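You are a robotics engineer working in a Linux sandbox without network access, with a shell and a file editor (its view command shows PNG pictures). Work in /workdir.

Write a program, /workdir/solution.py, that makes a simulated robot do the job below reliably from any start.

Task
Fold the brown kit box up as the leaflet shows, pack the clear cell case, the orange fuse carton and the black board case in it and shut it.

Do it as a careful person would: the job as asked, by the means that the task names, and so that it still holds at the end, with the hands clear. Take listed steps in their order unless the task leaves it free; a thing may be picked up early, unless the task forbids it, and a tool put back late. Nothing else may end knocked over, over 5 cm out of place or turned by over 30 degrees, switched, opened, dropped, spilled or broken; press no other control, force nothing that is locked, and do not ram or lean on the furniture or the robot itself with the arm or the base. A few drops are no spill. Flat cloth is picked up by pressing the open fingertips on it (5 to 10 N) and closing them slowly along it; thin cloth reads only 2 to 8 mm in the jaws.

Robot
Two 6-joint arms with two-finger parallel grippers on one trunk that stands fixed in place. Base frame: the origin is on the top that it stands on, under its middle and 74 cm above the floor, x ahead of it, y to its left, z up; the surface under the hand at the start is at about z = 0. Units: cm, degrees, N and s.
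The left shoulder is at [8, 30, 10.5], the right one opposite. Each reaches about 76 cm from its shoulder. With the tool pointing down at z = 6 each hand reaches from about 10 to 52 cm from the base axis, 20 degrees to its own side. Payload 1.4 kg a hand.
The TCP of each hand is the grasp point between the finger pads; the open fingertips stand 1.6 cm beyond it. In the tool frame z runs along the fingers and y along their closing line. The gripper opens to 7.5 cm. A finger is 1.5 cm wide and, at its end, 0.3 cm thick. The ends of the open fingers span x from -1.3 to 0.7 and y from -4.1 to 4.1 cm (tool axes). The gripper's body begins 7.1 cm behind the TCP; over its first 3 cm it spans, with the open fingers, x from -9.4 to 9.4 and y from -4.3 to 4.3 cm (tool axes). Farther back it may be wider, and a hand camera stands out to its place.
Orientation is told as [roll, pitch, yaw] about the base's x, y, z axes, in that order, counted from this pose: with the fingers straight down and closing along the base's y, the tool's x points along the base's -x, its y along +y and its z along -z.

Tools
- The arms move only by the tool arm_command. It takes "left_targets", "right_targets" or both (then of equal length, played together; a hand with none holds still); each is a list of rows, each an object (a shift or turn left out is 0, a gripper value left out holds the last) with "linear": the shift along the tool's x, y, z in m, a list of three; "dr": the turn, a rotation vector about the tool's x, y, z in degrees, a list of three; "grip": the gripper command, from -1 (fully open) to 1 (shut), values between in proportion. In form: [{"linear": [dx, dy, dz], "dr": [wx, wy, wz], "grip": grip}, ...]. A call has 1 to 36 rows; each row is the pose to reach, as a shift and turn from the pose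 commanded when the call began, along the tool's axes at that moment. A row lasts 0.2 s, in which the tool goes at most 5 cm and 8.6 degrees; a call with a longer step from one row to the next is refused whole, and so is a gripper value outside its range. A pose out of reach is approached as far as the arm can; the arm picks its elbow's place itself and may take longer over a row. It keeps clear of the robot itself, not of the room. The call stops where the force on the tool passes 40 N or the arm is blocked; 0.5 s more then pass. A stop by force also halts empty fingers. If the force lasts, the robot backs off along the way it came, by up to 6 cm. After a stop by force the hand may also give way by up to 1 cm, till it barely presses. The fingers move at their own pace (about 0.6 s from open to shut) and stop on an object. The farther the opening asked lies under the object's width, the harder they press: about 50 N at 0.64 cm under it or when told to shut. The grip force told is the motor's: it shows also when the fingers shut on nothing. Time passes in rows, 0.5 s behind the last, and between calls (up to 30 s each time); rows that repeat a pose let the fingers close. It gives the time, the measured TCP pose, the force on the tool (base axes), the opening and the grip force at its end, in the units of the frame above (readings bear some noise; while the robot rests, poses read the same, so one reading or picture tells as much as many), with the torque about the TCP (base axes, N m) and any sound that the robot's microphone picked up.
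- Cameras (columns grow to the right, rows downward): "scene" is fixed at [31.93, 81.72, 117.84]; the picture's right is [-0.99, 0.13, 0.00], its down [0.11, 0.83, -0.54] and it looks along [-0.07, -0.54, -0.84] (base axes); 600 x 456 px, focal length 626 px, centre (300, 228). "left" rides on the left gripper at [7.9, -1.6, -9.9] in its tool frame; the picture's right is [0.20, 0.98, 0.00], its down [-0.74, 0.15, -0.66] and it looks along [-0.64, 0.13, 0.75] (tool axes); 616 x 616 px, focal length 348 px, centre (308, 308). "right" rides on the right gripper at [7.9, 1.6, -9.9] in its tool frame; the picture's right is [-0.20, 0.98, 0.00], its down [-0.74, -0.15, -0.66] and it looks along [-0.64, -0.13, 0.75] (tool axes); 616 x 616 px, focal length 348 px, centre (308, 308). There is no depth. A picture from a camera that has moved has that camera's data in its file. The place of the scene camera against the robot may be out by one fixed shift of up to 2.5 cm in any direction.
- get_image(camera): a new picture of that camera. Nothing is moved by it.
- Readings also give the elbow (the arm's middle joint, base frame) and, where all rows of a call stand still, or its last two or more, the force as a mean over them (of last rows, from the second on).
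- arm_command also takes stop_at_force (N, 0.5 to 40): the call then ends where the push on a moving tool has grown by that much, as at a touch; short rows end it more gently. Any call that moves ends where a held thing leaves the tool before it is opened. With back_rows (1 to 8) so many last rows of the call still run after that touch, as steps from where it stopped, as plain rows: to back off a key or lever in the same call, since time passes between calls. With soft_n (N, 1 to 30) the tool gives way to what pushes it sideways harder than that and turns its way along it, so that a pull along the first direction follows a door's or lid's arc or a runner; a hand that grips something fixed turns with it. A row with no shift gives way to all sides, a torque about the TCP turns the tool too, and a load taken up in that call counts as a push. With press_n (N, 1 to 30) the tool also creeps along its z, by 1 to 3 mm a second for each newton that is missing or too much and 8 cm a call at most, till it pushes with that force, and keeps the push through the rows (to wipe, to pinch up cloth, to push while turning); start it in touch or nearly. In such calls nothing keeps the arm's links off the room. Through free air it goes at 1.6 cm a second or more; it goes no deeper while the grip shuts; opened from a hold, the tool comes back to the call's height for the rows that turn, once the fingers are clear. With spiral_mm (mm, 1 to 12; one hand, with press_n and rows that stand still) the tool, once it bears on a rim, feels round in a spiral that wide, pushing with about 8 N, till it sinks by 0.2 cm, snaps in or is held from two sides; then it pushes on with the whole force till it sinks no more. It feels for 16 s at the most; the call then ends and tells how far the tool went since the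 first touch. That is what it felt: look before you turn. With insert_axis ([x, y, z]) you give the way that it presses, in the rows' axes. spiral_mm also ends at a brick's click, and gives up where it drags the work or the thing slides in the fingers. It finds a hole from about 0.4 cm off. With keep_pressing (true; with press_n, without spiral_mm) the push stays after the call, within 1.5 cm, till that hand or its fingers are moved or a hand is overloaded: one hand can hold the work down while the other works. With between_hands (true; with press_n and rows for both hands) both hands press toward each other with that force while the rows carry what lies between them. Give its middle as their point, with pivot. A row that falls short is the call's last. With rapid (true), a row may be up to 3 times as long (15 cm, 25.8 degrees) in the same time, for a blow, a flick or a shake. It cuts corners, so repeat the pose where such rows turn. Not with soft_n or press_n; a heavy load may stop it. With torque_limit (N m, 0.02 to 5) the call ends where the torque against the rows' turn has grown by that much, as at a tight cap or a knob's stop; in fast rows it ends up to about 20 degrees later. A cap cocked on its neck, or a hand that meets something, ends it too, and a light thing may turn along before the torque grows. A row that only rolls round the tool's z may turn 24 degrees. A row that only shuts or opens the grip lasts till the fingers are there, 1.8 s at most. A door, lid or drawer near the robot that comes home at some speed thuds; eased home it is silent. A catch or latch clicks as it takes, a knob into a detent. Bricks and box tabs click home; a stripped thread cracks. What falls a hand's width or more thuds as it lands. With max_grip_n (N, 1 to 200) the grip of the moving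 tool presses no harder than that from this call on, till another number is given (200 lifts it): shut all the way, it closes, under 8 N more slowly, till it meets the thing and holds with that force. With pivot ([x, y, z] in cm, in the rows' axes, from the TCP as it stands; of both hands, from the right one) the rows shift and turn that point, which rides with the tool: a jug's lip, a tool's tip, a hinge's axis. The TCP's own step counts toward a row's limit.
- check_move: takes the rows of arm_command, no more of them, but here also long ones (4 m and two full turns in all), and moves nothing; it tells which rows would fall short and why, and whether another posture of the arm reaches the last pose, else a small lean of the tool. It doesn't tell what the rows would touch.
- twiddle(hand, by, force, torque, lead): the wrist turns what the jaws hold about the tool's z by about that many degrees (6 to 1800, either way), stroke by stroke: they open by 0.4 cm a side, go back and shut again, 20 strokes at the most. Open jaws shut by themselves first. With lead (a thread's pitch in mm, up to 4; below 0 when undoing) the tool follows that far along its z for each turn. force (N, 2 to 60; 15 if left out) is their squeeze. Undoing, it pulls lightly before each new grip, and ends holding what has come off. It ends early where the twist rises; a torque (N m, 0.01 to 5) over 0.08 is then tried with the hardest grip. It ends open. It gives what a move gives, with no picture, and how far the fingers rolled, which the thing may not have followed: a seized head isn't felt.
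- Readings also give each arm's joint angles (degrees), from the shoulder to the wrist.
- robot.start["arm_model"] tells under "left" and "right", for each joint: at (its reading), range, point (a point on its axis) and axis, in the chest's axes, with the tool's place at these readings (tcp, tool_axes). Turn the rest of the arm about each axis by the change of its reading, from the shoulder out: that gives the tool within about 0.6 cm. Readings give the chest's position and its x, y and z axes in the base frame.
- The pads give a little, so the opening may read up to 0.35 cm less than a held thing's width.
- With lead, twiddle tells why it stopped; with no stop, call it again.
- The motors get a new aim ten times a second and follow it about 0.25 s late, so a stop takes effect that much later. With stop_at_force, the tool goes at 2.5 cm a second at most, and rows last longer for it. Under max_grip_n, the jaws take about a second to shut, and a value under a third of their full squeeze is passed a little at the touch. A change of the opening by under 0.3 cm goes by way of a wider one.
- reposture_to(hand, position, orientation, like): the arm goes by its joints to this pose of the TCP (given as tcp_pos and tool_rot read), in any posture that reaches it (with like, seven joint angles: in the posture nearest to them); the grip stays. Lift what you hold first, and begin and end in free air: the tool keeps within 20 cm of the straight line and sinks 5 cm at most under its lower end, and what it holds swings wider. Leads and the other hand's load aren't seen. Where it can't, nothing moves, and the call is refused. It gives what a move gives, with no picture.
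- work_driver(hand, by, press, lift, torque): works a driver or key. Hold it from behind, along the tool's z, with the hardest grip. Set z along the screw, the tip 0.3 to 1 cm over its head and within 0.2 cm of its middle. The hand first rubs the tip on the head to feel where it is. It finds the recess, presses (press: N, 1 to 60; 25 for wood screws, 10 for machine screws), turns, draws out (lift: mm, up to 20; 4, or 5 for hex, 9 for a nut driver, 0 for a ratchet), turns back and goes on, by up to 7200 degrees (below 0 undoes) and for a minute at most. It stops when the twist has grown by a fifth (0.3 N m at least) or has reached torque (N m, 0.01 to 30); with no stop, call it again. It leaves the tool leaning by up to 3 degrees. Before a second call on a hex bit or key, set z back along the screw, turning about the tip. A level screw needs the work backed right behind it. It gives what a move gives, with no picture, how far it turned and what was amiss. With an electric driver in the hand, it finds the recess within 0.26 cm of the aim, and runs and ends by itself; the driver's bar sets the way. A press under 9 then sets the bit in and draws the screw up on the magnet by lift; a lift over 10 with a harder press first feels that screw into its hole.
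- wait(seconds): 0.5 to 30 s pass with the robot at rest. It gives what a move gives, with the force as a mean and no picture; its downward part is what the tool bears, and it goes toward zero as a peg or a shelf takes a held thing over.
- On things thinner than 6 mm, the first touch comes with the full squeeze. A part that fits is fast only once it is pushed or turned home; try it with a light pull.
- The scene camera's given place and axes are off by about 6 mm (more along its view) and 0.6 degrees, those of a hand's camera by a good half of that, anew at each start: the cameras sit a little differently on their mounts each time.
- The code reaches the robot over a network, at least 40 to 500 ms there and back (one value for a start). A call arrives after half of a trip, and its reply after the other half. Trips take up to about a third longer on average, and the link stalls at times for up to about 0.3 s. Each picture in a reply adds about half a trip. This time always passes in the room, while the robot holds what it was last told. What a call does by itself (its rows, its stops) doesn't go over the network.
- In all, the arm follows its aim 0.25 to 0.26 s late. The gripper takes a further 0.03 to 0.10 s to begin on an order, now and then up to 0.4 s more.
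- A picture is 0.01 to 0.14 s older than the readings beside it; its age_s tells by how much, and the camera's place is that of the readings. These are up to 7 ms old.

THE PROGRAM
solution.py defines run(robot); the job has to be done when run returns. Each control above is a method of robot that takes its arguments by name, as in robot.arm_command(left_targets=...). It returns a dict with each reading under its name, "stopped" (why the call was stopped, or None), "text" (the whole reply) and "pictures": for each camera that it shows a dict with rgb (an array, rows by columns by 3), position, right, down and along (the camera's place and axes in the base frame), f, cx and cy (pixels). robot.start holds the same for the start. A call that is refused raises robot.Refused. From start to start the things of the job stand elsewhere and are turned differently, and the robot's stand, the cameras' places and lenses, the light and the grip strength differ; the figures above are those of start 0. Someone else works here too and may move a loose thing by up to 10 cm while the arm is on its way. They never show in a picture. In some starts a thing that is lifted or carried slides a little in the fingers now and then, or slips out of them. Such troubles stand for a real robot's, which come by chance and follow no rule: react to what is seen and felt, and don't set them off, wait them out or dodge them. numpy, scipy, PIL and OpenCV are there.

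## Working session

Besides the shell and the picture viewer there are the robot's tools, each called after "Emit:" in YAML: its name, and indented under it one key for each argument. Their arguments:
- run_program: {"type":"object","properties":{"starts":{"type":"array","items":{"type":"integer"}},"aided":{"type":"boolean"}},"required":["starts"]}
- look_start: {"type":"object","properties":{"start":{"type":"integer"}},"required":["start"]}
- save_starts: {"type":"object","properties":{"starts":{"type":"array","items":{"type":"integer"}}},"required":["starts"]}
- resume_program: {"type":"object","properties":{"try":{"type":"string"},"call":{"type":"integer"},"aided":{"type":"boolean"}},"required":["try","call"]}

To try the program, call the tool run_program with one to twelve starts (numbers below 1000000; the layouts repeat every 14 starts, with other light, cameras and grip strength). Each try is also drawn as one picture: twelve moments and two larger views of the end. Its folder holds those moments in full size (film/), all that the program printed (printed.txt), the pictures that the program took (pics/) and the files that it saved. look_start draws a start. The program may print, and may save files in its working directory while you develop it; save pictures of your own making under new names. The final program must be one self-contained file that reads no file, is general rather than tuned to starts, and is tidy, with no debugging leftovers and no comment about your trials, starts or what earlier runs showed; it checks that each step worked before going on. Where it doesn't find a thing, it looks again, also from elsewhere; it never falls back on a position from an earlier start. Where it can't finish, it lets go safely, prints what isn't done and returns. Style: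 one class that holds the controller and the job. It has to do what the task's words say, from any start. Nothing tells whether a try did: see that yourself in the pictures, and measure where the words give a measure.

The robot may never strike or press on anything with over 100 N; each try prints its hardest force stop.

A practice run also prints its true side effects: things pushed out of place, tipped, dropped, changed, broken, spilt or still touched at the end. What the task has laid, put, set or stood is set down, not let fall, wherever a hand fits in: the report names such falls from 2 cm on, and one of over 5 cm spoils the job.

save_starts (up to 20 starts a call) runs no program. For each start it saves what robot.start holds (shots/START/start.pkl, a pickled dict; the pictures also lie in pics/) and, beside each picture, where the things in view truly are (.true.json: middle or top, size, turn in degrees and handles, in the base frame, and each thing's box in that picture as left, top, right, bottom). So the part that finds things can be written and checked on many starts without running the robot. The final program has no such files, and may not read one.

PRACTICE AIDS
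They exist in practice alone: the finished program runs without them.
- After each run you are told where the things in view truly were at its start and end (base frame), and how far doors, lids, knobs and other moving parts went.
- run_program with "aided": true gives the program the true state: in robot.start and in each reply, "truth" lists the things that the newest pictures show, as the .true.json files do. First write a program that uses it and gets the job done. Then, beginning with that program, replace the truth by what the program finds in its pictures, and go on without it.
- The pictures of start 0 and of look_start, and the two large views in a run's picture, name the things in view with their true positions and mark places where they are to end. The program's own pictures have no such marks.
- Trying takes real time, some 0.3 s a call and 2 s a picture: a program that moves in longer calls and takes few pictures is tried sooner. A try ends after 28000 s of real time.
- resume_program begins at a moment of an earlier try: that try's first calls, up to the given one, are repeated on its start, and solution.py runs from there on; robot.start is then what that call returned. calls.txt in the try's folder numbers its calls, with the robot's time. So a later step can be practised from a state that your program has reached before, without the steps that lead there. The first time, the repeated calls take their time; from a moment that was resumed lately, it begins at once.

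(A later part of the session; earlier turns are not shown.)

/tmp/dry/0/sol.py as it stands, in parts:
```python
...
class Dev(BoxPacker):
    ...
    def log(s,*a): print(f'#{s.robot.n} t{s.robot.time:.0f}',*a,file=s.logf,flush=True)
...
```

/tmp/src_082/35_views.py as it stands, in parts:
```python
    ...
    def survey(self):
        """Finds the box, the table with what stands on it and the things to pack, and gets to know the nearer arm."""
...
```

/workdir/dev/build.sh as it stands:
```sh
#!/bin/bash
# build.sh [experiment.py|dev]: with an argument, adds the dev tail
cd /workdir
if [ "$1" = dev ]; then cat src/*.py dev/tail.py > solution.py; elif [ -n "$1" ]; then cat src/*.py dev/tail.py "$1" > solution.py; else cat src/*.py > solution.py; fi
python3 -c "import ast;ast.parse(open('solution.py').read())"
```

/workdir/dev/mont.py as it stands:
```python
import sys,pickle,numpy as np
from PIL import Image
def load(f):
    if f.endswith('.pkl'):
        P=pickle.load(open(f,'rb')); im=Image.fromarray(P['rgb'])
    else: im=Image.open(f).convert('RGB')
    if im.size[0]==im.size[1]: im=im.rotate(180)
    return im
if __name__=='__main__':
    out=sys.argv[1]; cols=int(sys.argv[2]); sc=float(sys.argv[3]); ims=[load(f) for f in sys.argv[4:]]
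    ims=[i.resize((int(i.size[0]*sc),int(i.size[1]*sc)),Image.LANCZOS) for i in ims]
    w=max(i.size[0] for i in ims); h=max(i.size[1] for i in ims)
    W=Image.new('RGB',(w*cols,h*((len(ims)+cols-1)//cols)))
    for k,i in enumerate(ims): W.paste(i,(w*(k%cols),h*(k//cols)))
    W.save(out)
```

View /workdir/runs/082_start142/film.png

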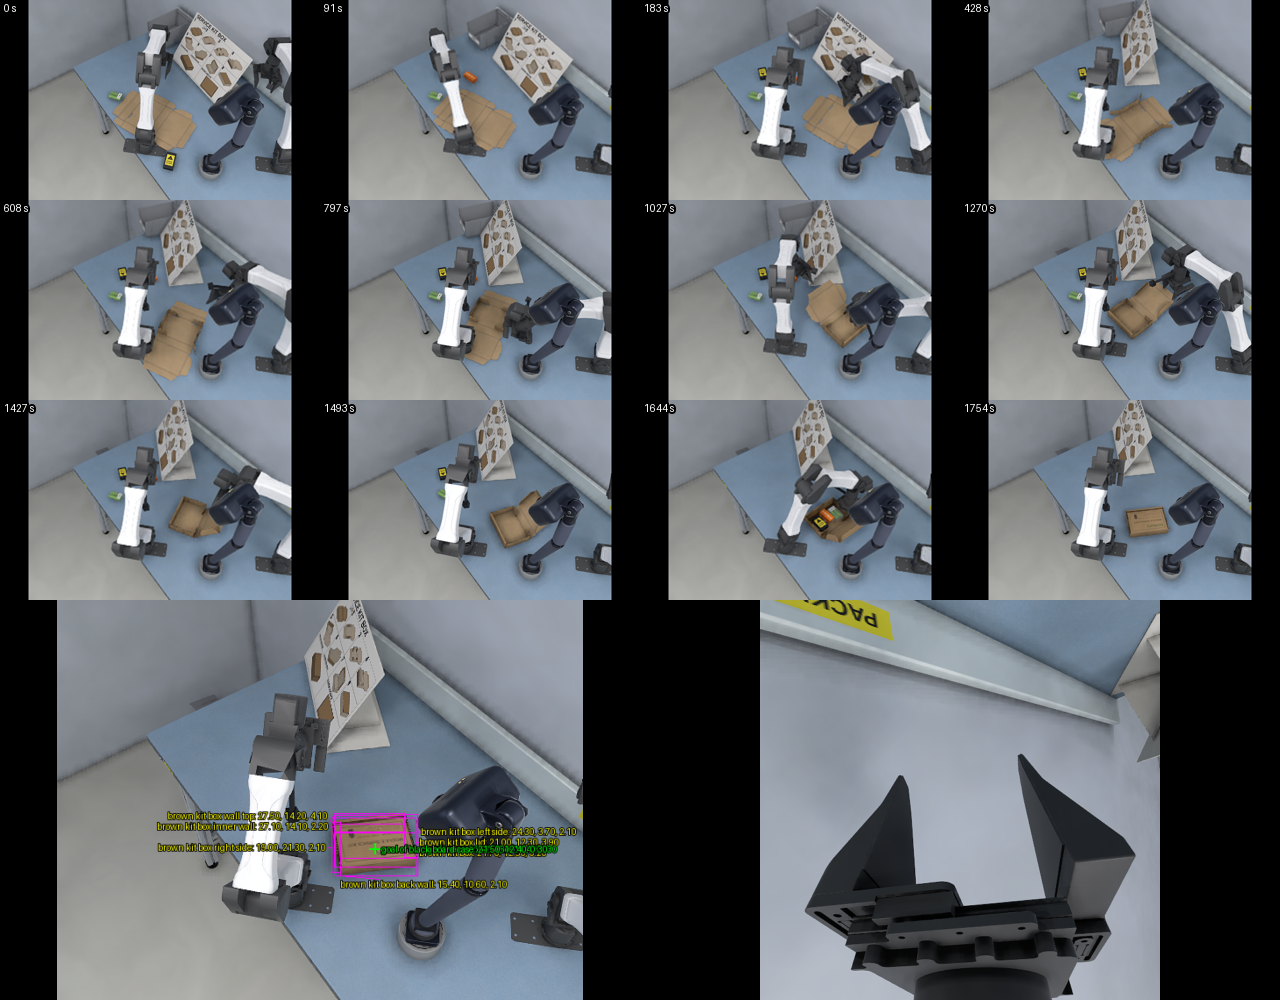

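```bash
cd /workdir; sed -n 1,125p src/35_views.py; sed -n 155,180p src/35_views.py; grep -n -i "leaflet\|blocks" src/*.py; ls runs/082_start142/pics | head -50
```

```text
    # ------------------------------------------------------------ looking from chosen places
    def lookouts(self, hand, target, scatter):
        """Some views that a hand's camera could have of a point and round it, from free air."""
        last, count = self.last_views[hand], 3000
        azimuth, lean, roll, far = self.random.random((4, count))
        axes = leaning(360 * azimuth, 70 * lean, 360 * roll)
        cameras = target + self.random.normal(size=(count, 3)) * vec(scatter, scatter, 0)
        cameras -= axes @ unit(vec(-.35, .08 * SIDE[hand], .93)) * (17 + 38 * far[:, None] ** 2)
        tips = cameras - axes @ (last.mount.origin - TIP)
        q, reach = self.angles(hand, tips, axes)
        q = q[(within_limits(q) > 4) & (q[:, 2] > 25) & (reach > 1) & (tips[:, 2] > 6)][:250]
        q = q[self.free_room(hand, q, OPEN, self.obstacles()) > 3]
        nearest = np.argsort(np.abs((q - self.wanted[hand]) * SWING).max(1))[:8]
        return [last._replace(q=angles, width=OPEN) for angles in np.vstack([q[nearest], q[:18]])]

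    def look_from(self, view):
        self.travel(view.camera, self.way_at(view.camera, view.q, OPEN))
        return self.snap(view.camera)

    def doubt_left(self, view, interest):
        """How unsure some values would still be after a picture from a place."""
        eye = self.eye(view)
        outline = outline_of(eye, view.colours.shape[:2], self.pose, self.folds)
        outline = chosen(outline, (pick(self.robot_in(view), outline.pixels) == 0) & (self.ground_room(cast(eye, outline.pixels, 0)) > 1))
        if len(outline.points) < 25:
            return np.inf
        rates, noises = self.outline_rates(view, eye, outline, self.pose, self.folds), blur_of(eye, outline)
        return np.sum(interest @ corrected(self.doubt, rates, 0 * noises, noises * np.sqrt(1 + len(noises) / 25))[1] * interest)

    def study(self, hand, interest, target, scatter, count, guesses=()):
        """Takes pictures of the box till some values are sure enough. Tells whether it was seen; None if it wasn't looked for."""
        seen = None
        for _ in range(count):
            doubt = np.sum(interest @ self.doubt * interest)
            if doubt < 1 and (seen or not guesses):
                break
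            self.park(OTHER[hand])
            views = self.lookouts(hand, target, scatter)
            left = np.array([self.doubt_left(view, interest) for view in views] + [np.inf])
            if left.min() > (np.inf if guesses and not seen else .85 * doubt) or np.isinf(left.min()):
                break
            way_there = np.array([np.abs((view.q - self.wanted[hand]) * SWING).max() for view in views])
            view = self.look_from(views[np.argmin(np.log(np.maximum(left[:-1], .4)) + way_there / 400)])
            seen = bool(self.see_box(view, guesses) or seen)
        return seen

    def calibrate(self, hand, count=6):
        """Looks at the box from several places, till it is known where the hand's fingertips truly go on it."""
        random, origin = np.random.default_rng(1), frame_of(self.pose)[1]
        azimuth, lean, roll = random.random((3, 300))
        tips = BENCH * vec(1, self.mirror, 0) + random.normal(size=(300, 3)) * vec(7, 9, 0) + Z
        q, reach = self.angles(hand, tips, leaning(360 * azimuth, 30 * lean, 360 * roll))
        interest = np.zeros((12, 3, len(self.state)))
        for rates, k in zip(interest, np.flatnonzero((within_limits(q) > 0) & (reach > 0))):
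            rates[:, SLOTS[hand]][:, :21] = error_rates(hand, q[k], tips[k])[3:, :21]
            rates[:, SLOTS['pose']] = -np.c_[X, Y, np.radians(np.cross(Z, tips[k] - origin))]
        interest = interest.reshape(36, -1) / 6 / .14
        return self.study(hand, interest, box_points(self.pose, self.folds).mean(0), 6, count)

    def inspect(self, hand, guesses):
        """Finds out how some creases stand, of which the first guess is the likeliest."""
        spread_ = 6. if len(guesses) > 1 else 3.
        self.expect(guesses[0], [14. if 'ear' in name and angle < 0 else spread_ for name, angle in guesses[0].items()])
        self.loosen(vec(.4, .4, 1.5))
        crease = next(iter(guesses[0]))
        R, t = panel_frames(self.pose, self.folds)[crease]
        names = [name for name in guesses[0] if name == crease or name.endswith(('side', 'lid'))]
        interest = np.eye(len(self.state))[fold_slots(names)] / np.array([[5. if 'ear' in name else 2.2] for name in names])
        if self.study(hand, interest, R @ PANELS[crease].outline.mean(0) + t, 4, 2, guesses[1:]) is not True and len(guesses) > 1:
            self.find_box(guesses[1:])

    def inspect_again(self, hand, guesses):
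        self.inspect(hand, [{name: self.folds[name] for name in guesses[0]}] + guesses)

    def confirm_box(self, hand):
        """Makes sure, from where a hand is, that the box has not been moved."""
        before = self.pose
        missed = self.see_box(self.snap(hand)) is False and not self.see_box(self.snap('scene'))
        if missed or distance(self.pose, before) > 2.5:
            raise Trouble('the box is not where it was')

    def nearer_hand(self, point):
        return 'left' if point[1] > 0 else 'right'

    def views_round(self):
        """Pictures of the table: the scene camera's with the arms out of the way, then the hands' toward several sides."""
        self.park_both()
        yield self.snap('scene')
        for hand in HANDS[::self.mirror]:
            for turn in (0, 35, -35):
                q = vec(turn, -25, 85, 84, 90, 0)
                if self.free_room(hand, q[None], OPEN, self.obstacles())[0] > 2:
                    yield self.look_from(self.last_views[hand]._replace(q=q))
            yield self.snap('scene')
            self.park(hand)

    def views_of_box(self):
        """Pictures toward where the box was, from the scene camera and from high above it; then those all round."""
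        self.park_both()
        yield self.snap('scene')
        near, interest = self.nearer_hand(self.pose), np.eye(len(self.state))[SLOTS['pose']]
        for hand in (near, OTHER[near]):
            views = [view for view in self.lookouts(hand, box_points(self.pose, self.folds).mean(0), 3)
                     if self.way_at(hand, view.q, OPEN).tip[2] > 15]
            for view in sorted(views, key=lambda view: self.doubt_left(view, interest))[:2]:
                yield self.look_from(view)
            yield self.snap('scene')
            self.park(hand)
        yield from self.views_round()

    def find_box(self, guesses=()):
        """Searches for the box, first near where it was."""
        for view in self.views_of_box():
            middle = box_points(self.pose, self.folds).mean(0) * vec(1, 1, 0) + self.pose[2] * Z
            if self.search_box(view, middle, (12, 12, 45), guesses) or self.discover_box(view, guesses):
                return
        raise Trouble('the box is nowhere to be seen')

    def note_items(self, views):
        """Takes the things' places from the pictures that show them best."""
        for name in ITEMS:
            share, pose = max((self.see_item(name, view) for view in views), key=lambda seen: seen[0])
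            if share > .25 and name not in self.packed:
                self.items[name] = pose

                view = self.look_from(max(views, key=lambda v: pick(1 - self.robot_in(v), project(self.eye(v), places)[0]).sum()))
        raise Trouble(f'the {name} is nowhere to be seen')

    def survey(self):
        """Finds the box, the table with what stands on it and the things to pack, and gets to know the nearer arm."""
        first = {camera: self.snap(camera, picture) for camera, picture in self.readings['pictures'].items()}
        found = self.discover_box(first['scene'])
        self.remember(first['scene'])
        self.map_table()
        for view in self.views_round():
            found = (found and self.see_box(view)) or self.discover_box(view)
            self.remember(view)
            if found and self.map_table():
                break
        if not found:
            raise Trouble('the box is nowhere to be seen')
        hand = self.nearer_hand(self.pose)
        self.mirror = SIDE[hand]
        self.note_items(self.views)
        self.calibrate(hand)
        self.map_table()
        self.note_items(self.views)
        for name in ITEMS:
            if name not in self.items:
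                self.find_item(name)

src/06_pictures.py:190:# ---------------------------------------------------------------- the leaflet
src/06_pictures.py:191:LEAFLET, LEAFLET_SLOPE = vec(42, 19.3, 26.5), 22.
src/06_pictures.py:194:def leaflet_marks():
src/06_pictures.py:195:    """Points on the leaflet's face (weight 1) and on the table round its foot (-1), from the middle of that foot."""
src/06_pictures.py:197:        return x, up * sin(LEAFLET_SLOPE), up * cos(LEAFLET_SLOPE)
src/10_motion.py:17:        self.blocks, self.items, self.made, self.packed = [], {}, [], []
src/10_motion.py:95:        for normals, offsets in self.blocks:
src/30_eyes.py:179:    def find_leaflet(self):
src/30_eyes.py:180:        """The pose of the leaflet's foot, or None."""
src/30_eyes.py:181:        points, weights = leaflet_marks()
src/30_eyes.py:194:        """Finds the table, the leaflet, the wall behind it and whatever else stands along that wall."""
src/30_eyes.py:195:        pose = self.find_leaflet()
src/30_eyes.py:199:        solid = np.array(list(product((-.55, .55), (-.05, 1.05), (0, 1.05)))) * LEAFLET @ R.T + foot
src/30_eyes.py:202:        free = (parts > 0) & (np.bincount(parts.ravel())[parts] > 200) & ((GROUND - foot) @ R[:, 1] < LEAFLET[1] + 6)
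src/30_eyes.py:213:        depth = max(np.percentile((GROUND[free] - foot) @ back, 99.8), LEAFLET[1])
src/30_eyes.py:214:        self.blocks = [block(foot + R[:, 1] * LEAFLET[1] / 2, pose[2], LEAFLET, LEAFLET_SLOPE),
src/30_eyes.py:219:            self.blocks.append(block(foot + spots[run].mean() * along + 8 * back, yaw, (np.ptp(spots[run]) + 4, 26, 13)))
src/30_eyes.py:230:        for normals, offsets in self.blocks:
000_left.json
000_left.png
000_right.json
000_right.png
000_scene.json
000_scene.png
006_scene.json
006_scene.png
010_left.json
010_left.png
013_left.json
013_left.png
017_left.json
017_left.png
021_left.json
021_left.png
025_left.json
025_left.png
029_left.json
029_left.png
031_scene.json
031_scene.png
035_left.json
035_left.png
039_left.json
039_left.png
042_left.json
042_left.png
046_left.json
046_left.png
051_left.json
051_left.png
067_left.json
067_left.png
075_right.json
075_right.png
078_right.json
078_right.png
083_right.json
083_right.png
084_scene.json
084_scene.png
090_left.json
090_left.png
1002_right.json
1002_right.png
1004_scene.json
1004_scene.png
102_scene.json
102_scene.png
```

```bash
cd /workdir; cat src/30_eyes.py | sed -n 150,278p; cat dev/replay.py
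```

```text
        """Searches a picture for the box, with its card's middle within some spans round a pose; tells whether it was found."""
        points = box_points((0, 0, 0), self.folds)[::3]
        offset, image = points[:, 0].mean(), cv2.blur(evidence(view, BROWN), (5, 5))
        poses = matches([(self.eye(view), image)], points - offset * X, np.ones(len(points)), middle, spans, (1.5, 1.5, 7.5), 4)
        poses = [self.pose] + [pose - offset * heading(pose[2]) for pose in poses]
        fit = max((self.fit_guesses(view, pose, LOOSE, guesses) for pose in poses), key=lambda f: f.right - f.wrong)
        found = fit.right >= 40 and fit.wrong < .2 * fit.right
        if found:
            self.accept(view, fit)
        return found

    def discover_box(self, view, guesses=()):
        """The same in the whole picture."""
        brown = cv2.blur((self.on_ground(view) == BROWN).astype(np.float32), (22, 22)) * (GROUND[..., 0] < 48)
        return self.search_box(view, GROUND.reshape(-1, 3)[brown.argmax()], (10.5, 10.5, 180), guesses)

    def on_ground(self, view, solids=()):
        """The sorts of a picture's pixels, laid out on the table's plane, but for what some solids hide."""
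        eye = self.eye(view)
        pixels, depths = project(eye, GROUND)
        sorts = view.sorts * (1 - cover(np.zeros_like(view.sorts), eye, solids))
        return pick(sorts, pixels) * (depths > 4) * (np.linalg.norm(GROUND - eye.origin, axis=-1) < 2.8 * eye.origin[2])

    # ------------------------------------------------------------ the table and what stands on it
    def remember(self, view):
        """Keeps a picture for the map of the table, with the box's card counted as table."""
        near = cv2.dilate(cover(np.zeros_like(view.sorts), self.eye(view), slabs(self.pose, self.folds)), np.ones((21, 21)))
        self.views.append(view._replace(colours=None, sorts=np.where(near & (view.sorts == BROWN), TABLE, view.sorts)))

    def find_leaflet(self):
        """The pose of the leaflet's foot, or None."""
        points, weights = leaflet_marks()
        sights = [(self.eye(view), evidence(view, [PAPER, BROWN]) + (view.sorts == BROWN)) for view in self.views]

        def votes(pose):
            R, t = frame_of(pose)
            return np.clip(sum(pick(image, project(eye, points @ R.T + t)[0]) for eye, image in sights), -2, 2) * weights

        poses = matches(sights, points[::3], weights[::3], (46, 0, -90), (20, 40, 64), (2, 2.5, 8), 8)
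        pose = max((climb(lambda p: np.minimum(votes(p), 4 * votes(p)).sum(), pose, vec(1.5, 1.5, 4), 4) for pose in poses),
                   key=lambda found: found[0])[1]
        return pose if min(np.mean(votes(pose)[weights == s] > 0) for s in (1, -1)) > .35 else None

    def map_table(self):
        """Finds the table, the leaflet, the wall behind it and whatever else stands along that wall."""
        pose = self.find_leaflet()
        if pose is None:
            return False
        R, foot = frame_of(pose)
        solid = np.array(list(product((-.55, .55), (-.05, 1.05), (0, 1.05)))) * LEAFLET @ R.T + foot
        seen = np.array([self.on_ground(view, [solid]) for view in self.views])
        parts = ndimage.label(ndimage.binary_opening((seen == TABLE).any(0), iterations=2))[0]
        free = (parts > 0) & (np.bincount(parts.ravel())[parts] > 200) & ((GROUND - foot) @ R[:, 1] < LEAFLET[1] + 6)
        taken = (seen != HIDDEN).any(0) & ~free
        inside = cv2.fillConvexPoly(np.zeros(free.shape, np.uint8), cv2.convexHull(cv2.findNonZero(free.astype(np.uint8))), 1)
        self.table = ndimage.distance_transform_edt(inside) - ndimage.distance_transform_edt(1 - inside)
        edge = GROUND[free & (self.table < 3) & ndimage.binary_dilation(taken)]

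        def straight(yaw):
            return sum(np.sum(np.histogram(edge @ heading(a), np.arange(-120, 120, 1.5))[0] ** 2) for a in (yaw, yaw + 90))

        yaw = max(pose[2] + np.arange(-14, 15), key=straight)
        along, back = heading(yaw), heading(yaw + 90)
        depth = max(np.percentile((GROUND[free] - foot) @ back, 99.8), LEAFLET[1])
        self.blocks = [block(foot + R[:, 1] * LEAFLET[1] / 2, pose[2], LEAFLET, LEAFLET_SLOPE),
                       block(foot + back * (depth + 50), yaw, (300, 100, 100))]
        spots = np.arange(-60., 61)
        taken = np.mean([self.cell(taken, foot + spots[:, None] * along + d * back) for d in range(3, 11)], 0) > .6
        for run in ndimage.find_objects(ndimage.label(ndimage.binary_opening(taken, iterations=4))[0]):
            self.blocks.append(block(foot + spots[run].mean() * along + 8 * back, yaw, (np.ptp(spots[run]) + 4, 26, 13)))
        return True

    @staticmethod
    def cell(grid, points):
        """The values of a map of the table at some points."""
        return pick(grid, (points - GROUND[0, 0])[..., 1::-1])

    def ground_room(self, points, overhang=0.):
        """How far points are from the fixed things and from standing out too far over the table's edge."""
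        gap = self.cell(self.table + 99, points) - 99 + overhang
        for normals, offsets in self.blocks:
            gap = np.minimum(gap, (points @ normals.T - offsets).max(-1))
        return gap

    def see_item(self, name, view, floor=0.):
        """The pose of a thing in a picture and the share of it that shows there; a share of 0 where it doesn't."""
        item, eye, best = ITEMS[name], self.eye(view), (0., None)
        solid = CUBE * item.seen + floor * Z
        weights, own = evidence(view, item.sort, .4), view.sorts == item.sort
        weights[(view.sorts == BROWN) & ndimage.binary_dilation(own, iterations=3)] = .4
        parts, count = ndimage.label(cv2.morphologyEx(own.astype(np.uint8), cv2.MORPH_CLOSE, np.ones((5, 5))))
        sizes = np.bincount(parts[own], minlength=count + 1)
        for part in np.argsort(-sizes)[:4]:
            if not part or sizes[part] < 25:
                continue
            middle = np.argwhere(parts == part).mean(0)[::-1]
            place = cast(eye, middle[None], solid[-1, 2])[0]
            scale = eye.lens[0] / project(eye, place)[1]
            low, high = np.maximum(middle - 8 * scale, 0).astype(int), (middle + 8 * scale).astype(int)
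            window, near = np.s_[low[1]:high[1], low[0]:high[0]], eye._replace(lens=eye.lens - np.r_[0, low])
            if min(own[window].sum() / 4, sizes[part] / 1.5) < scale ** 2 or self.ground_room(place * vec(1, 1, 0), -2) < -1:
                continue

            def covered(pose):
                R, t = frame_of(pose)
                return cover(np.zeros(weights[window].shape, np.uint8), near, [solid @ R.T + t])

            def score(pose):
                return np.vdot(covered(pose), weights[window])

            start = max((vec(place[0], place[1], yaw) for yaw in range(0, 180, 15)), key=score)
            total, pose = climb(score, start, vec(.8, .8, 8), 5)
            R, t = frame_of(pose)
            area = cv2.contourArea(cv2.convexHull(project(eye, solid @ R.T + t)[0].astype(np.float32)))
            best = max(best, (total / area / item.share, pose), key=lambda b: b[0])
        return best

    def shows_in_box(self, name, view):
        """Whether a thing's colour shows where it is believed to lie in the box, and hardly anywhere else in there."""
        eye, own = self.eye(view), view.sorts == ITEMS[name].sort

        def count(size, pose):
            R, t = frame_of(pose)
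            return np.sum(own & (cover(np.zeros(own.shape, np.uint8), eye, [CUBE * size @ R.T + t]) > 0))

        scale = eye.lens[0] / project(eye, frame_of(self.items[name])[1])[1]
        there = count(ITEMS[name].size + vec(2.4, 1.4, .6), self.items[name])
        return there > max(scale ** 2, .85 * count(vec(16, 21, 6), self.pose))

exec(open('/workdir/dev/load.py').read())
from PIL import Image
PAL=np.array([(0,0,0),(255,0,255),(90,130,200),(150,100,50),(255,255,255),(0,200,0),(255,100,0),(255,255,0)],np.uint8)
class Replay:
    def __init__(s,r,k):
        s.d=f'/workdir/runs/{r}_start{k}'; s.R=pickle.load(open(s.d+'/records.pkl','rb'))
        fs=sorted(glob.glob(s.d+'/pics/*.png'),key=lambda f:int(os.path.basename(f).split('_')[0])); s.fs=[f for f in fs if int(os.path.basename(f).split('_')[0])>0]
        s.g=ckpt(f'{r}_start{k}',max(int(os.path.basename(f)[4:6]) for f in glob.glob(s.d+'/ckpt*')))
    def view(s,n):
        rec=[x for x in s.R if x['n']==int(n)][-1] if not isinstance(n,dict) else n
        f=s.fs[rec['pic']-1]; J=json.load(open(f[:-3]+'json')); J['rgb']=np.array(Image.open(f).convert('RGB')); g=s.g
        g.readings=dict(rec['readings']); g.state[:]=rec['state']; g.doubt=rec['doubt'].astype(float); keep=g.see_fingertips; g.see_fingertips=lambda v:None
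        g.aim={h:g.way_at(h,g.read_angles(h),min(OPEN,g.readings[h+'_gripper_width'])) for h in HANDS}
        s.rgb=J['rgb']; s.rec=rec; return g.snap(rec['camera'],J)
```

```bash
cd /workdir; python3 dev/mont.py /tmp/m.png 6 .45 $(for k in 140 141 143 144 145 146 147 148 149; do ls runs/082_start$k/film/00_* runs/082_start$k/film/11_*; done); sed -n 1,200p dev/tail.py | cut -c1-200 | head -150; sed -n 185,204p src/06_pictures.py; grep -n "^def matches" -A22 src/06_pictures.py; grep -n "^def evidence" -A8 src/06_pictures.py; cat dev/load.py
```

```text
import pickle, time, os, sys, linecache, traceback
np.set_printoptions(precision=1,suppress=True,linewidth=200)
TN={'left side':'left side','right side':'right side','front wall':'front','wall top':'rim','inner wall':'inner','back wall':'back','lid':'lid','lid flap':'flap','left lid wing':'left wing','right lid
def short(n): return ''.join(w[0] for w in n.split()).upper() if ' ' in n else n
class Spy:
    def __init__(s,r,g): s.r=r; s.g=g; s.start=r.start; s.Refused=r.Refused; s.n=0; s.pics=0; s.truth={}; s.note(r.start)
    def note(s,o):
        s.time=o.get('time_s',getattr(s,'time',0))
        for t in o.get('truth') or []: s.truth[t['name']]=t
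    def __getattr__(s,k):
        def f(**kw):
            s.n+=1; o=getattr(s.r,k)(**kw); s.note(o); s.pics+=k=='get_image'
            if k in('arm_command','wait','reposture_to'):
                extra=[l for l in o['text'].split('\n') if l and not l.startswith(('time_s','left_','right_','chest','left joints allow','right joints allow','stops so far'))]
                if extra or o['stopped']: s.g.log('    !',[e[:150] for e in extra],o['left_ft_force'],o['right_ft_force'])
            return o
        return f
class Dev(BoxPacker):
    last_step=None; first_step=None
    def __init__(s,robot):
        s.logf=open('log.txt','w'); s.dry=getattr(robot,'__dict__',{}).get('dry'); s.aided=bool(robot.start.get('truth')); s.records=[]; super().__init__(Spy(robot,s))
    def log(s,*a): print(f'#{s.robot.n} t{s.robot.time:.0f}',*a,file=s.logf,flush=True)
    def tfolds(s): return {TN[n[14:]]:t['now'] for n,t in s.robot.truth.items() if 'now' in t and n[14:] in TN}
    def tpose(s):
        t=s.robot.truth.get('brown kit box'); return vec(t['centre'][0],t['centre'][1],wrap(t['yaw']+90)) if t else 0*Z
    def titem(s,n):
        t=s.robot.truth.get(n); return vec(*t['centre'][:2],t['yaw']+90) if t else 0*Z
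    def tl(s):
        t=s.robot.truth.get('brown kit box')
        if not t: return ''
        now=s.tfolds(); old=s.__dict__.setdefault('seen',{}); out=[]
            if abs(v-old.get(k,0))>1.5: out.append(f'{short(k)}={v:.0f}'); old[k]=v
        if distance(s.tpose(),old.get('pose',0*Z))>.35: old['pose']=s.tpose(); out.append(f'box{s.tpose()}')
        return ' '.join(out)+(f" tilt{t['tilt']} z{t['centre'][2]}" if t['tilt'] or t['centre'][2]>.25 else '')
    def st(s,tag,*hands):
        R,t=frame_of(s.pose); out=[]
        for h in hands:
            w=s.here(h); out.append(f"{h[0]} {R.T@(w.tip-t)} e{R.T@(w.tip-s.aim[h].tip)} F{(R.T@vec(*s.readings[h+'_ft_force'])).round(0)} w{w.width:.1f}")
        s.log(tag,*out,'|',s.tl())
    def tag(s):
        f=sys._getframe(2); m=re.findall(r"stages\['(.*?)'\]",linecache.getline(f.f_code.co_filename,f.f_lineno))
        return '  '+('+'.join(m) or f.f_code.co_name)
    def move(s,ways,*a,**k):
        if s.dry and (s.robot.r.sliding or s.robot.r.dragging): ways={h:[eased(w,-.8*Z*(w.force[2]<-3)) for w in l] for h,l in ways.items()}
        super().move(ways,*a,**k)
    def work(s,ways,*a,**k): tag=s.tag(); super().work(ways,*a,**k); tag.strip()=='lift_edge' or s.st(tag,*ways)
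    def follow(s,h,*a,**k): tag=s.tag(); super().follow(h,*a,**k); s.st(tag+f' f{np.linalg.norm(s.aim[h].force):.0f}',h)
    def lag(s,h,push):
        b,c=super().lag(h,push)
        return (-SLACK if s.dry else b),c
    def snap(s,c,p=None):
        v=super().snap(c,p); s.records.append(dict(n=s.robot.n,pic=s.robot.pics,camera=c,state=s.state.copy(),doubt=s.doubt.astype(np.float32),tpose=s.tpose(),tfolds=s.tfolds(),
            readings={k:x for k,x in s.readings.items() if k not in('pictures','truth','text','arm_model')})); return v
    def fit_guesses(s,*a): s.fit=super().fit_guesses(*a); return s.fit
    def rel(s):
        return wrap(s.pose-s.tpose()) if s.aided else s.pose
    def see_box(s,v,g=()):
        p=s.pose; r=super().see_box(v,g); s.log('  see',v.camera,r,s.fit.right,s.fit.wrong,'d',wrap(s.pose-p),'err',s.rel(),{short(k):round(s.folds[k]) for k in (g[0] if g else ())} or ''); return r
    def search_box(s,v,*a): r=super().search_box(v,*a); s.log('  search',v.camera,r,s.pose,'err',s.rel()); return r
    def map_table(s): r=super().map_table(); s.log('  map',r,len(s.blocks)); return r
    def calibrate(s,h,*a):
        r=super().calibrate(h,*a)
        if r is not None: s.log('CAL',h,r,s.errors[h][:6],s.errors[h][12:21])
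        return r
    def see_item(s,n,v,*a):
        r=super().see_item(n,v,*a); d=r[1]-s.titem(n) if r[0] else 0*Z; d[2]=wrap(2*d[2])/2; s.log('  item',n.split()[1],v.camera,round(r[0],2),'err',d); return r
    def station(s,step,*a):
        t=time.process_time(); r=super().station(step,*a); s.log('  station',step,round(r[0],2),r[1],f'cpu{time.process_time()-t:.1f}'); return r
    def bring(s,step,*a):
        p=super().bring(step,*a); w=next(iter(p.stages.values()))[0] if p.stages else None
        s.log('PLAN',step,s.pose,round(p.room,1),p.hand,*((w.tip,w.axes[:,2],w.finger) if w else ()),*[f'hold{h.tip}{h.axes[:,2]}' for h in (p.holds if isinstance(p.holds,list) else [])]); return p
    def slide(s,h,grip,poses):
        s.log(' slide',h,grip.tip,grip.axes[:,2],len(poses),poses[-1])
        if s.dry: s.robot.r.sliding=h
        try: super().slide(h,grip,poses)
        finally:
            if s.dry: s.robot.r.sliding=None
    def carry(s,n,goal,**k):
        s.log('CARRY',n,s.items[n],goal); super().carry(n,goal,**k)
        R,t=frame_of(s.tpose()); T=s.robot.truth.get(n)
        if T: s.log('  lies',s.in_box(s.items[n]) if k else s.items[n],'truly',R.T@(vec(*T['centre'])-t) if k else T['centre'],wrap(2*(T['yaw']+90-s.tpose()[2]))/2,T['tilt'])
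    def drag(s,n):
        s.log('DRAG',n,s.items[n])
        if s.dry: s.robot.r.dragging=True
        try: super().drag(n)
        finally:
            if s.dry: s.robot.r.dragging=False
        s.log('  now',s.items.get(n))
    def lift_edge(s,h,ways): r=BoxPacker.lift_edge(s,h,ways); s.st(f'  lift {r} f{np.linalg.norm(s.aim[h].force):.1f}',h); return r
    def holds_item(s,n,h): s.log('  jaws',h,s.readings[h+'_gripper_width'],s.here(h).tip); return super().holds_item(n,h)
    def forced(s,kind):
        t=[t for t in s.robot.start.get('truth') or [] if t['name']=='brown kit box']
        return s.made.count('draw')==1 and (os.environ.get('FORCE')==kind or t and np.hypot(*(vec(*t[0]['centre'][:2])-FORCED[kind]))<.3)
    def draw_lid(s,*a):
        super().draw_lid(*a)
        if s.forced('A'):
            s.made=[m for m in s.made if 'wing' not in m]
            if s.dry: s.robot.r.fold({'back':52,'lid':38,'flap':65})
            raise Trouble('forced after swing')
    def squeeze(s,*a):
        r=super().squeeze(*a)
        if s.forced('B'):
            if s.dry: s.robot.r.fold({'back':52,'lid':42,'flap':75})
            raise Trouble('forced after fold')
        return r
    def let_go(s): s.log('LET GO',repr(sys.exc_info()[1])); super().let_go()
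    def inspect(s,h,guesses):
        if s.dry and sys._getframe(1).f_code.co_name!='achieve': s.robot.r.fold({'back':52,'lid':54,'flap':75} if os.environ.get('SPRING') and s.made.count('press')==1 and s.made[-1]=='press' else gue
        super().inspect(h,guesses)
        if s.aided: s.robot.get_image(camera='scene')
        T=s.tfolds(); s.log('SAW',*[f'{short(k)} {s.folds[k]:.0f}/{T.get(k,-99):.0f}±{np.sqrt(s.doubt[i,i]):.1f}' for k,i in zip(guesses[0],fold_slots(guesses[0]))],'|',s.tl())
    def achieve(s,step,action,done,**k):
        s.count=s.__dict__.get('count',0)+1
        if s.first_step and s.count<s.first_step: return
        if True:
            pickle.dump({k:v for k,v in s.__dict__.items() if k in KEEP}|{'last':{h:tuple(v._replace(mount=tuple(v.mount),colours=v.colours.shape)) for h,v in s.last_views.items()}},open(f'ckpt{s.coun
        s.log('STEP',s.count,step,action.__name__,f'cpu{time.process_time():.0f} pics{s.robot.pics}')
        if s.last_step and s.count>s.last_step: raise Trouble('end of test')
        super().achieve(step,action,done,**k)
    def restore(s,path):
        d=pickle.load(open(path,'rb')); s.state[:]=d.pop('state'); s.first_step=d.pop('count')
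        for h,v in d.pop('last').items(): v=View(*v); s.last_views[h]=v._replace(mount=Eye(*v.mount),colours=np.zeros(v.colours,np.uint8))
        s.__dict__.update(d); s.aim={h:s.way_at(h,s.wanted[h],min(OPEN,s.readings[h+'_gripper_width'])) for h in HANDS}; s.survey=lambda:None
    def do_job(s):
        try: super().do_job()
        except Exception: s.log('CRASH',traceback.format_exc()); print('CRASH',traceback.format_exc()[-600:])
        s.log('END',f'cpu{time.process_time():.0f} pics{s.robot.pics}',s.tl())
        if not s.dry: pickle.dump(s.records,open('records.pkl','wb'))
FORCED={'A':(15.8,15.2),'B':(26.1,34.3)}
KEEP='state doubt sent wanted trailing unsettled tints table blocks items made packed mirror clicks count'.split()
def run(robot): Dev(robot).do_job()
        best.append(poses[scores.argmax()])
        scores[np.abs(wrap(poses - best[-1]) / vec(5, 5, 25)).max(1) < 1] = -np.inf
    return best


# ---------------------------------------------------------------- the leaflet
LEAFLET, LEAFLET_SLOPE = vec(42, 19.3, 26.5), 22.


def leaflet_marks():
    """Points on the leaflet's face (weight 1) and on the table round its foot (-1), from the middle of that foot."""
    def face(x, up):
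        return x, up * sin(LEAFLET_SLOPE), up * cos(LEAFLET_SLOPE)

    across = np.linspace(-20.2, 20.2, 21)
    inside = [face(x, up) for x in across for up in (.8, 2.5, 6, 12, 20, 27)]
    inside += [face(x, up) for x in (-20.2, -19, 19, 20.2) for up in np.arange(1.5, 14, 1.5)]
    outside = [(x, -gap, 0) for x in across for gap in (.8, 2.2)]
    outside += [face(x, up) for x in (-23.2, -21.8, 21.8, 23.2) for up in np.arange(0, 9, .8)]
    return np.array(inside + outside), np.r_[np.ones(len(inside)), -np.ones(len(outside))]
177:def matches(sights, points, weights, middle, spans, steps, count=1):
178-    """The best few poses on a grid at which weighted points of a thing fall on evidence, given as (eye, image) pairs."""
179-    axes = [m + np.arange(-span, span + .01, step) for m, span, step in zip(middle, spans, steps)]
180-    places = np.array([(x, y, 0) for x in axes[0] for y in axes[1]])
181-    scores = np.array([sum(pick(image, project(eye, places[:, None] + points @ about(Z, yaw).T)[0]) @ weights
182-                           for eye, image in sights) for yaw in axes[2]]).ravel()
183-    poses, best = np.array([place + yaw * Z for yaw in axes[2] for place in places]), []
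184-    for _ in range(count):
185-        best.append(poses[scores.argmax()])
186-        scores[np.abs(wrap(poses - best[-1]) / vec(5, 5, 25)).max(1) < 1] = -np.inf
187-    return best
188-
189-
190-# ---------------------------------------------------------------- the leaflet
191-LEAFLET, LEAFLET_SLOPE = vec(42, 19.3, 26.5), 22.
192-
193-
194-def leaflet_marks():
195-    """Points on the leaflet's face (weight 1) and on the table round its foot (-1), from the middle of that foot."""
196-    def face(x, up):
197-        return x, up * sin(LEAFLET_SLOPE), up * cos(LEAFLET_SLOPE)
198-
199-    across = np.linspace(-20.2, 20.2, 21)
92:def evidence(view, own, others=0.):
93-    """For each pixel, how much it speaks for a thing of some sorts being there."""
94-    weights = np.full(8, others, np.float32)
95-    weights[[HIDDEN, TABLE, BROWN]] = 0, -1, -1
96-    weights[own] = 1
97-    return weights[view.sorts]
98-
99-
100-def slabs(pose, folds):
import glob,pickle,json,time,sys,os
for _f in [None]:
    _src=''.join(open(f).read() for f in sorted(glob.glob('/workdir/src/*.py')))
    exec(compile(_src,'/workdir/build.py','exec')); open('/workdir/build.py','w').write(_src)
np.set_printoptions(precision=2,suppress=True,linewidth=170)
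class Fake:
    def __init__(s,k): s.start=pickle.load(open(f'/workdir/shots/{k}/start.pkl','rb'))
def truths(k):
    T={}
    for f in glob.glob(f'/workdir/shots/{k}/pics/*.true.json'):
        J=json.load(open(f))
        for t in (J if isinstance(J,list) else J['things']): T[t['name']]=t
    return T
def blocks_of(T):
    B=[]
    if 'leaflet' in T: t=T['leaflet']; B.append(block(t['centre'],t['yaw'],t['size'],22))
    if 'parts bin' in T: t=T['parts bin']; B.append(block(t['centre'],t['yaw'],t['size']))
    return B
def short(n): return ''.join(w[0] for w in n.split()).upper() if ' ' in n else n
def ckpt(run,step):
    g=BoxPacker(Fake(0)); d=pickle.load(open(max(glob.glob((f'/tmp/dry/{run}' if isinstance(run,int) else f'/workdir/runs/{run}')+f'/ckpt{step:02d}_*'),key=os.path.getmtime),'rb')); g.state[:]=d.pop('state'); d.pop('last'); g.__dict__.update(d); g.readings=dict(g.readings)
    g.aim={h:g.way_at(h,g.wanted[h],0.) for h in HANDS}; return g
```

View /tmp/m.png

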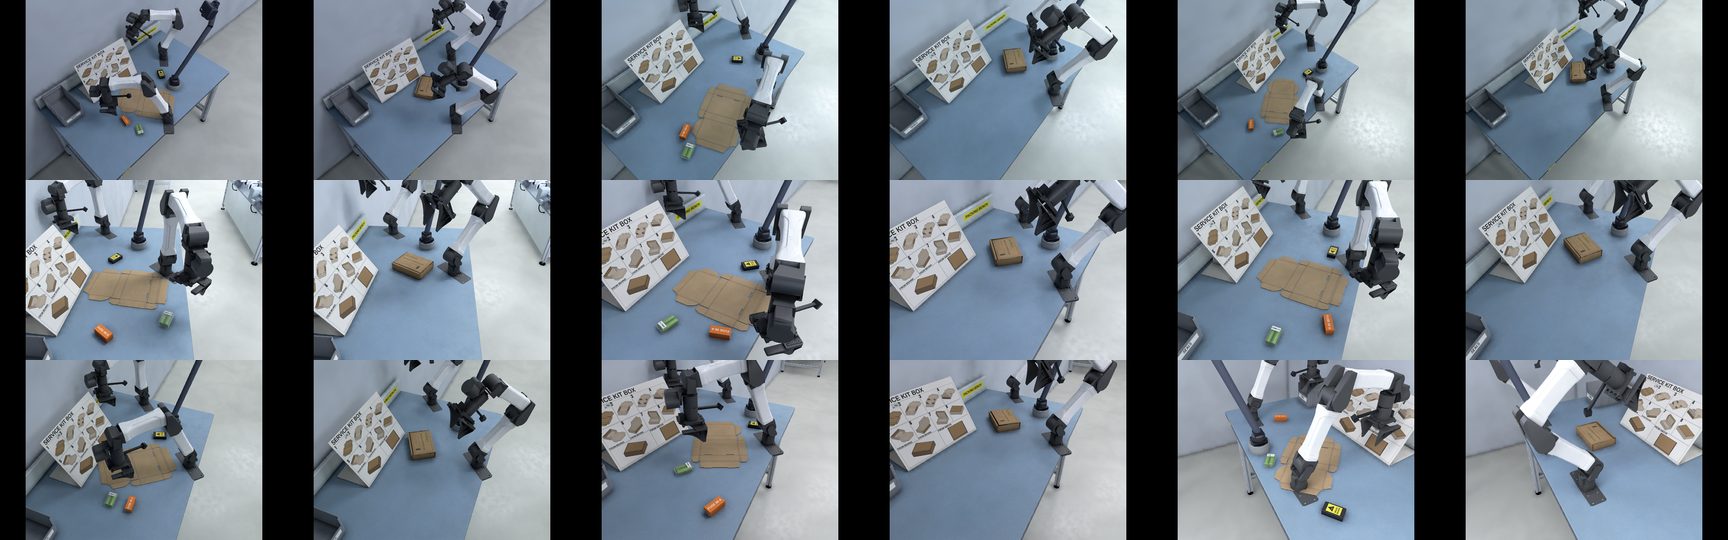

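```bash
cd /workdir; cat > /tmp/exp_survey.py <<'EOF'

class Sv(Dev):
    def find_leaflet(s):
        r=super().find_leaflet(); s.log('  leaflet',r,len(s.views)); s.lf=r; return r
    def do_job(s):
        s.survey(); t=s.robot.truth.get('leaflet')
        print('leaflet',s.lf,t and (t['centre'],t['yaw']))
        pickle.dump(dict(state=s.state,views=[tuple(v._replace(mount=tuple(v.mount))) for v in s.views],blocks=s.blocks,table=s.table,truth=t),open('views.pkl','wb'))
def run(robot): Sv(robot).do_job()
EOF
bash dev/build.sh /tmp/exp_survey.py; ls runs/082_start142/pics/*.png | sort -t/ -k4 -n | sed -n 10,45p | xargs -n1 basename | tr '\n' ' '; python3 dev/mont.py /tmp/m.png 5 .55 $(ls runs/082_start142/pics/*.png | sort -t/ -k4 -n | sed -n 4,33p)
```

```text
029_left.png 031_scene.png 035_left.png 039_left.png 042_left.png 046_left.png 051_left.png 067_left.png 075_right.png 078_right.png 083_right.png 084_scene.png 090_left.png 102_scene.png 104_left.png 107_left.png 114_scene.png 116_left.png 122_right.png 129_left.png 178_left.png 185_right.png 186_scene.png 193_left.png 210_left.png 215_right.png 220_left.png 266_left.png 267_scene.png 270_left.png 281_left.png 286_right.png 291_left.png 305_left.png 306_scene.png 309_left.png 
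```

Emit:
run_program:
  starts: [142]
  aided: true

```text
start 142: the program ran to its end; ended at 56 s after 31 calls; force stops 0; side effects: none; picture: runs/083_start142/film.png
truly, at the start (base frame, cm): brown kit box middle [24.5, 33.3, 0.2], turned 157.0 degrees; clear cell case middle [32.3, 50.7, 1.2], turned -12.0 degrees; orange fuse carton middle [47.8, 35.0, 1.4], turned 147.0 degrees; black board case middle [0.5, 17.8, 1.1], turned -95.0 degrees; brown kit box left side middle [34.7, 28.9, 0.2], turned to 0.0 degrees (shut 90.0, open 0.0); brown kit box left front ear middle [38.1, 36.7, 0.2], turned to 0.0 degrees (shut 90.0, open 0.0); brown kit box left back ear middle [31.4, 21.3, 0.2], turned to 0.0 degrees (shut 90.0, open 0.0); brown kit box front wall middle [27.8, 41.0, 0.2], turned to -0.0 degrees (shut 90.0, open 0.0); brown kit box wall top middle [28.7, 43.1, 0.2], turned to -0.0 degrees (shut 90.0, open 0.0); brown kit box inner wall middle [29.6, 45.1, 0.2], turned to 0.0 degrees (shut 90.0, open 0.0); brown kit box back wall middle [21.2, 25.6, 0.2], turned to -0.0 degrees (shut 90.0, open 0.0); brown kit box left lid wing middle [27.3, 14.1, 0.2], turned to 0.0 degrees (shut 90.0, open 0.0); brown kit box lid middle [18.1, 18.4, 0.2], turned to -0.0 degrees (shut 90.0, open 0.0); leaflet middle [55.9, 4.2, 13.3], turned -139.0 degrees; brown kit box right side middle [14.3, 37.6, 0.2], turned to 0.0 degrees (shut 90.0, open 0.0); brown kit box right front ear middle [17.7, 45.4, 0.2], turned to 0.0 degrees (shut 90.0, open 0.0)
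truly, at the end (base frame, cm): brown kit box middle [24.5, 33.3, 0.2], turned 157.0 degrees; clear cell case middle [32.3, 50.7, 1.2], turned -12.0 degrees; brown kit box inside top [24.4, 33.1, 0.3], turned 157.0 degrees; orange fuse carton middle [47.8, 35.0, 1.4], turned 147.0 degrees; black board case middle [0.5, 17.8, 1.1], turned -95.0 degrees; brown kit box lid flap middle [15.2, 11.5, 0.2], turned to 0.0 degrees (shut 90.0, open 0.0); brown kit box lid middle [18.1, 18.4, 0.2], turned to -0.0 degrees (shut 90.0, open 0.0); brown kit box right lid wing middle [8.7, 22.1, 0.2], turned to 0.0 degrees (shut 90.0, open 0.0); brown kit box back wall middle [21.2, 25.6, 0.2], turned to -0.0 degrees (shut 90.0, open 0.0); brown kit box left lid wing middle [27.3, 14.1, 0.2], turned to 0.0 degrees (shut 90.0, open 0.0); brown kit box left back ear middle [31.4, 21.3, 0.2], turned to 0.0 degrees (shut 90.0, open 0.0); brown kit box right side middle [14.3, 37.6, 0.2], turned to 0.0 degrees (shut 90.0, open 0.0); brown kit box left side middle [34.7, 28.9, 0.2], turned to 0.0 degrees (shut 90.0, open 0.0); brown kit box front wall middle [27.8, 41.0, 0.2], turned to -0.0 degrees (shut 90.0, open 0.0); brown kit box right front ear middle [17.7, 45.4, 0.2], turned to 0.0 degrees (shut 90.0, open 0.0); brown kit box wall top middle [28.7, 43.1, 0.2], turned to -0.0 degrees (shut 90.0, open 0.0)
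truly, parts that move: brown kit box left side turns from 90 (shut) to 0 (open) degrees: 0 at the start, 0 to 0 on the way, 0 at the end; brown kit box left front ear turns from 90 (shut) to 0 (open) degrees: 0 at the start, 0 to 0 on the way, 0 at the end; brown kit box left back ear turns from 90 (shut) to 0 (open) degrees: 0 at the start, 0 to 0 on the way, 0 at the end; brown kit box front wall turns from 90 (shut) to 0 (open) degrees: -0 at the start, -0 to -0 on the way, -0 at the end; brown kit box wall top turns from 90 (shut) to 0 (open) degrees: -0 at the start, -0 to -0 on the way, -0 at the end; brown kit box inner wall turns from 90 (shut) to 0 (open) degrees: 0 at the start, 0 to 0 on the way, 0 at the end; brown kit box back wall turns from 90 (shut) to 0 (open) degrees: -0 at the start, -0 to -0 on the way, -0 at the end; brown kit box left lid wing turns from 90 (shut) to 0 (open) degrees: 0 at the start, 0 to 0 on the way, 0 at the end
leaflet [  49.6   10.9 -135. ] ([55.9, 4.2, 13.3], -139.0)
```

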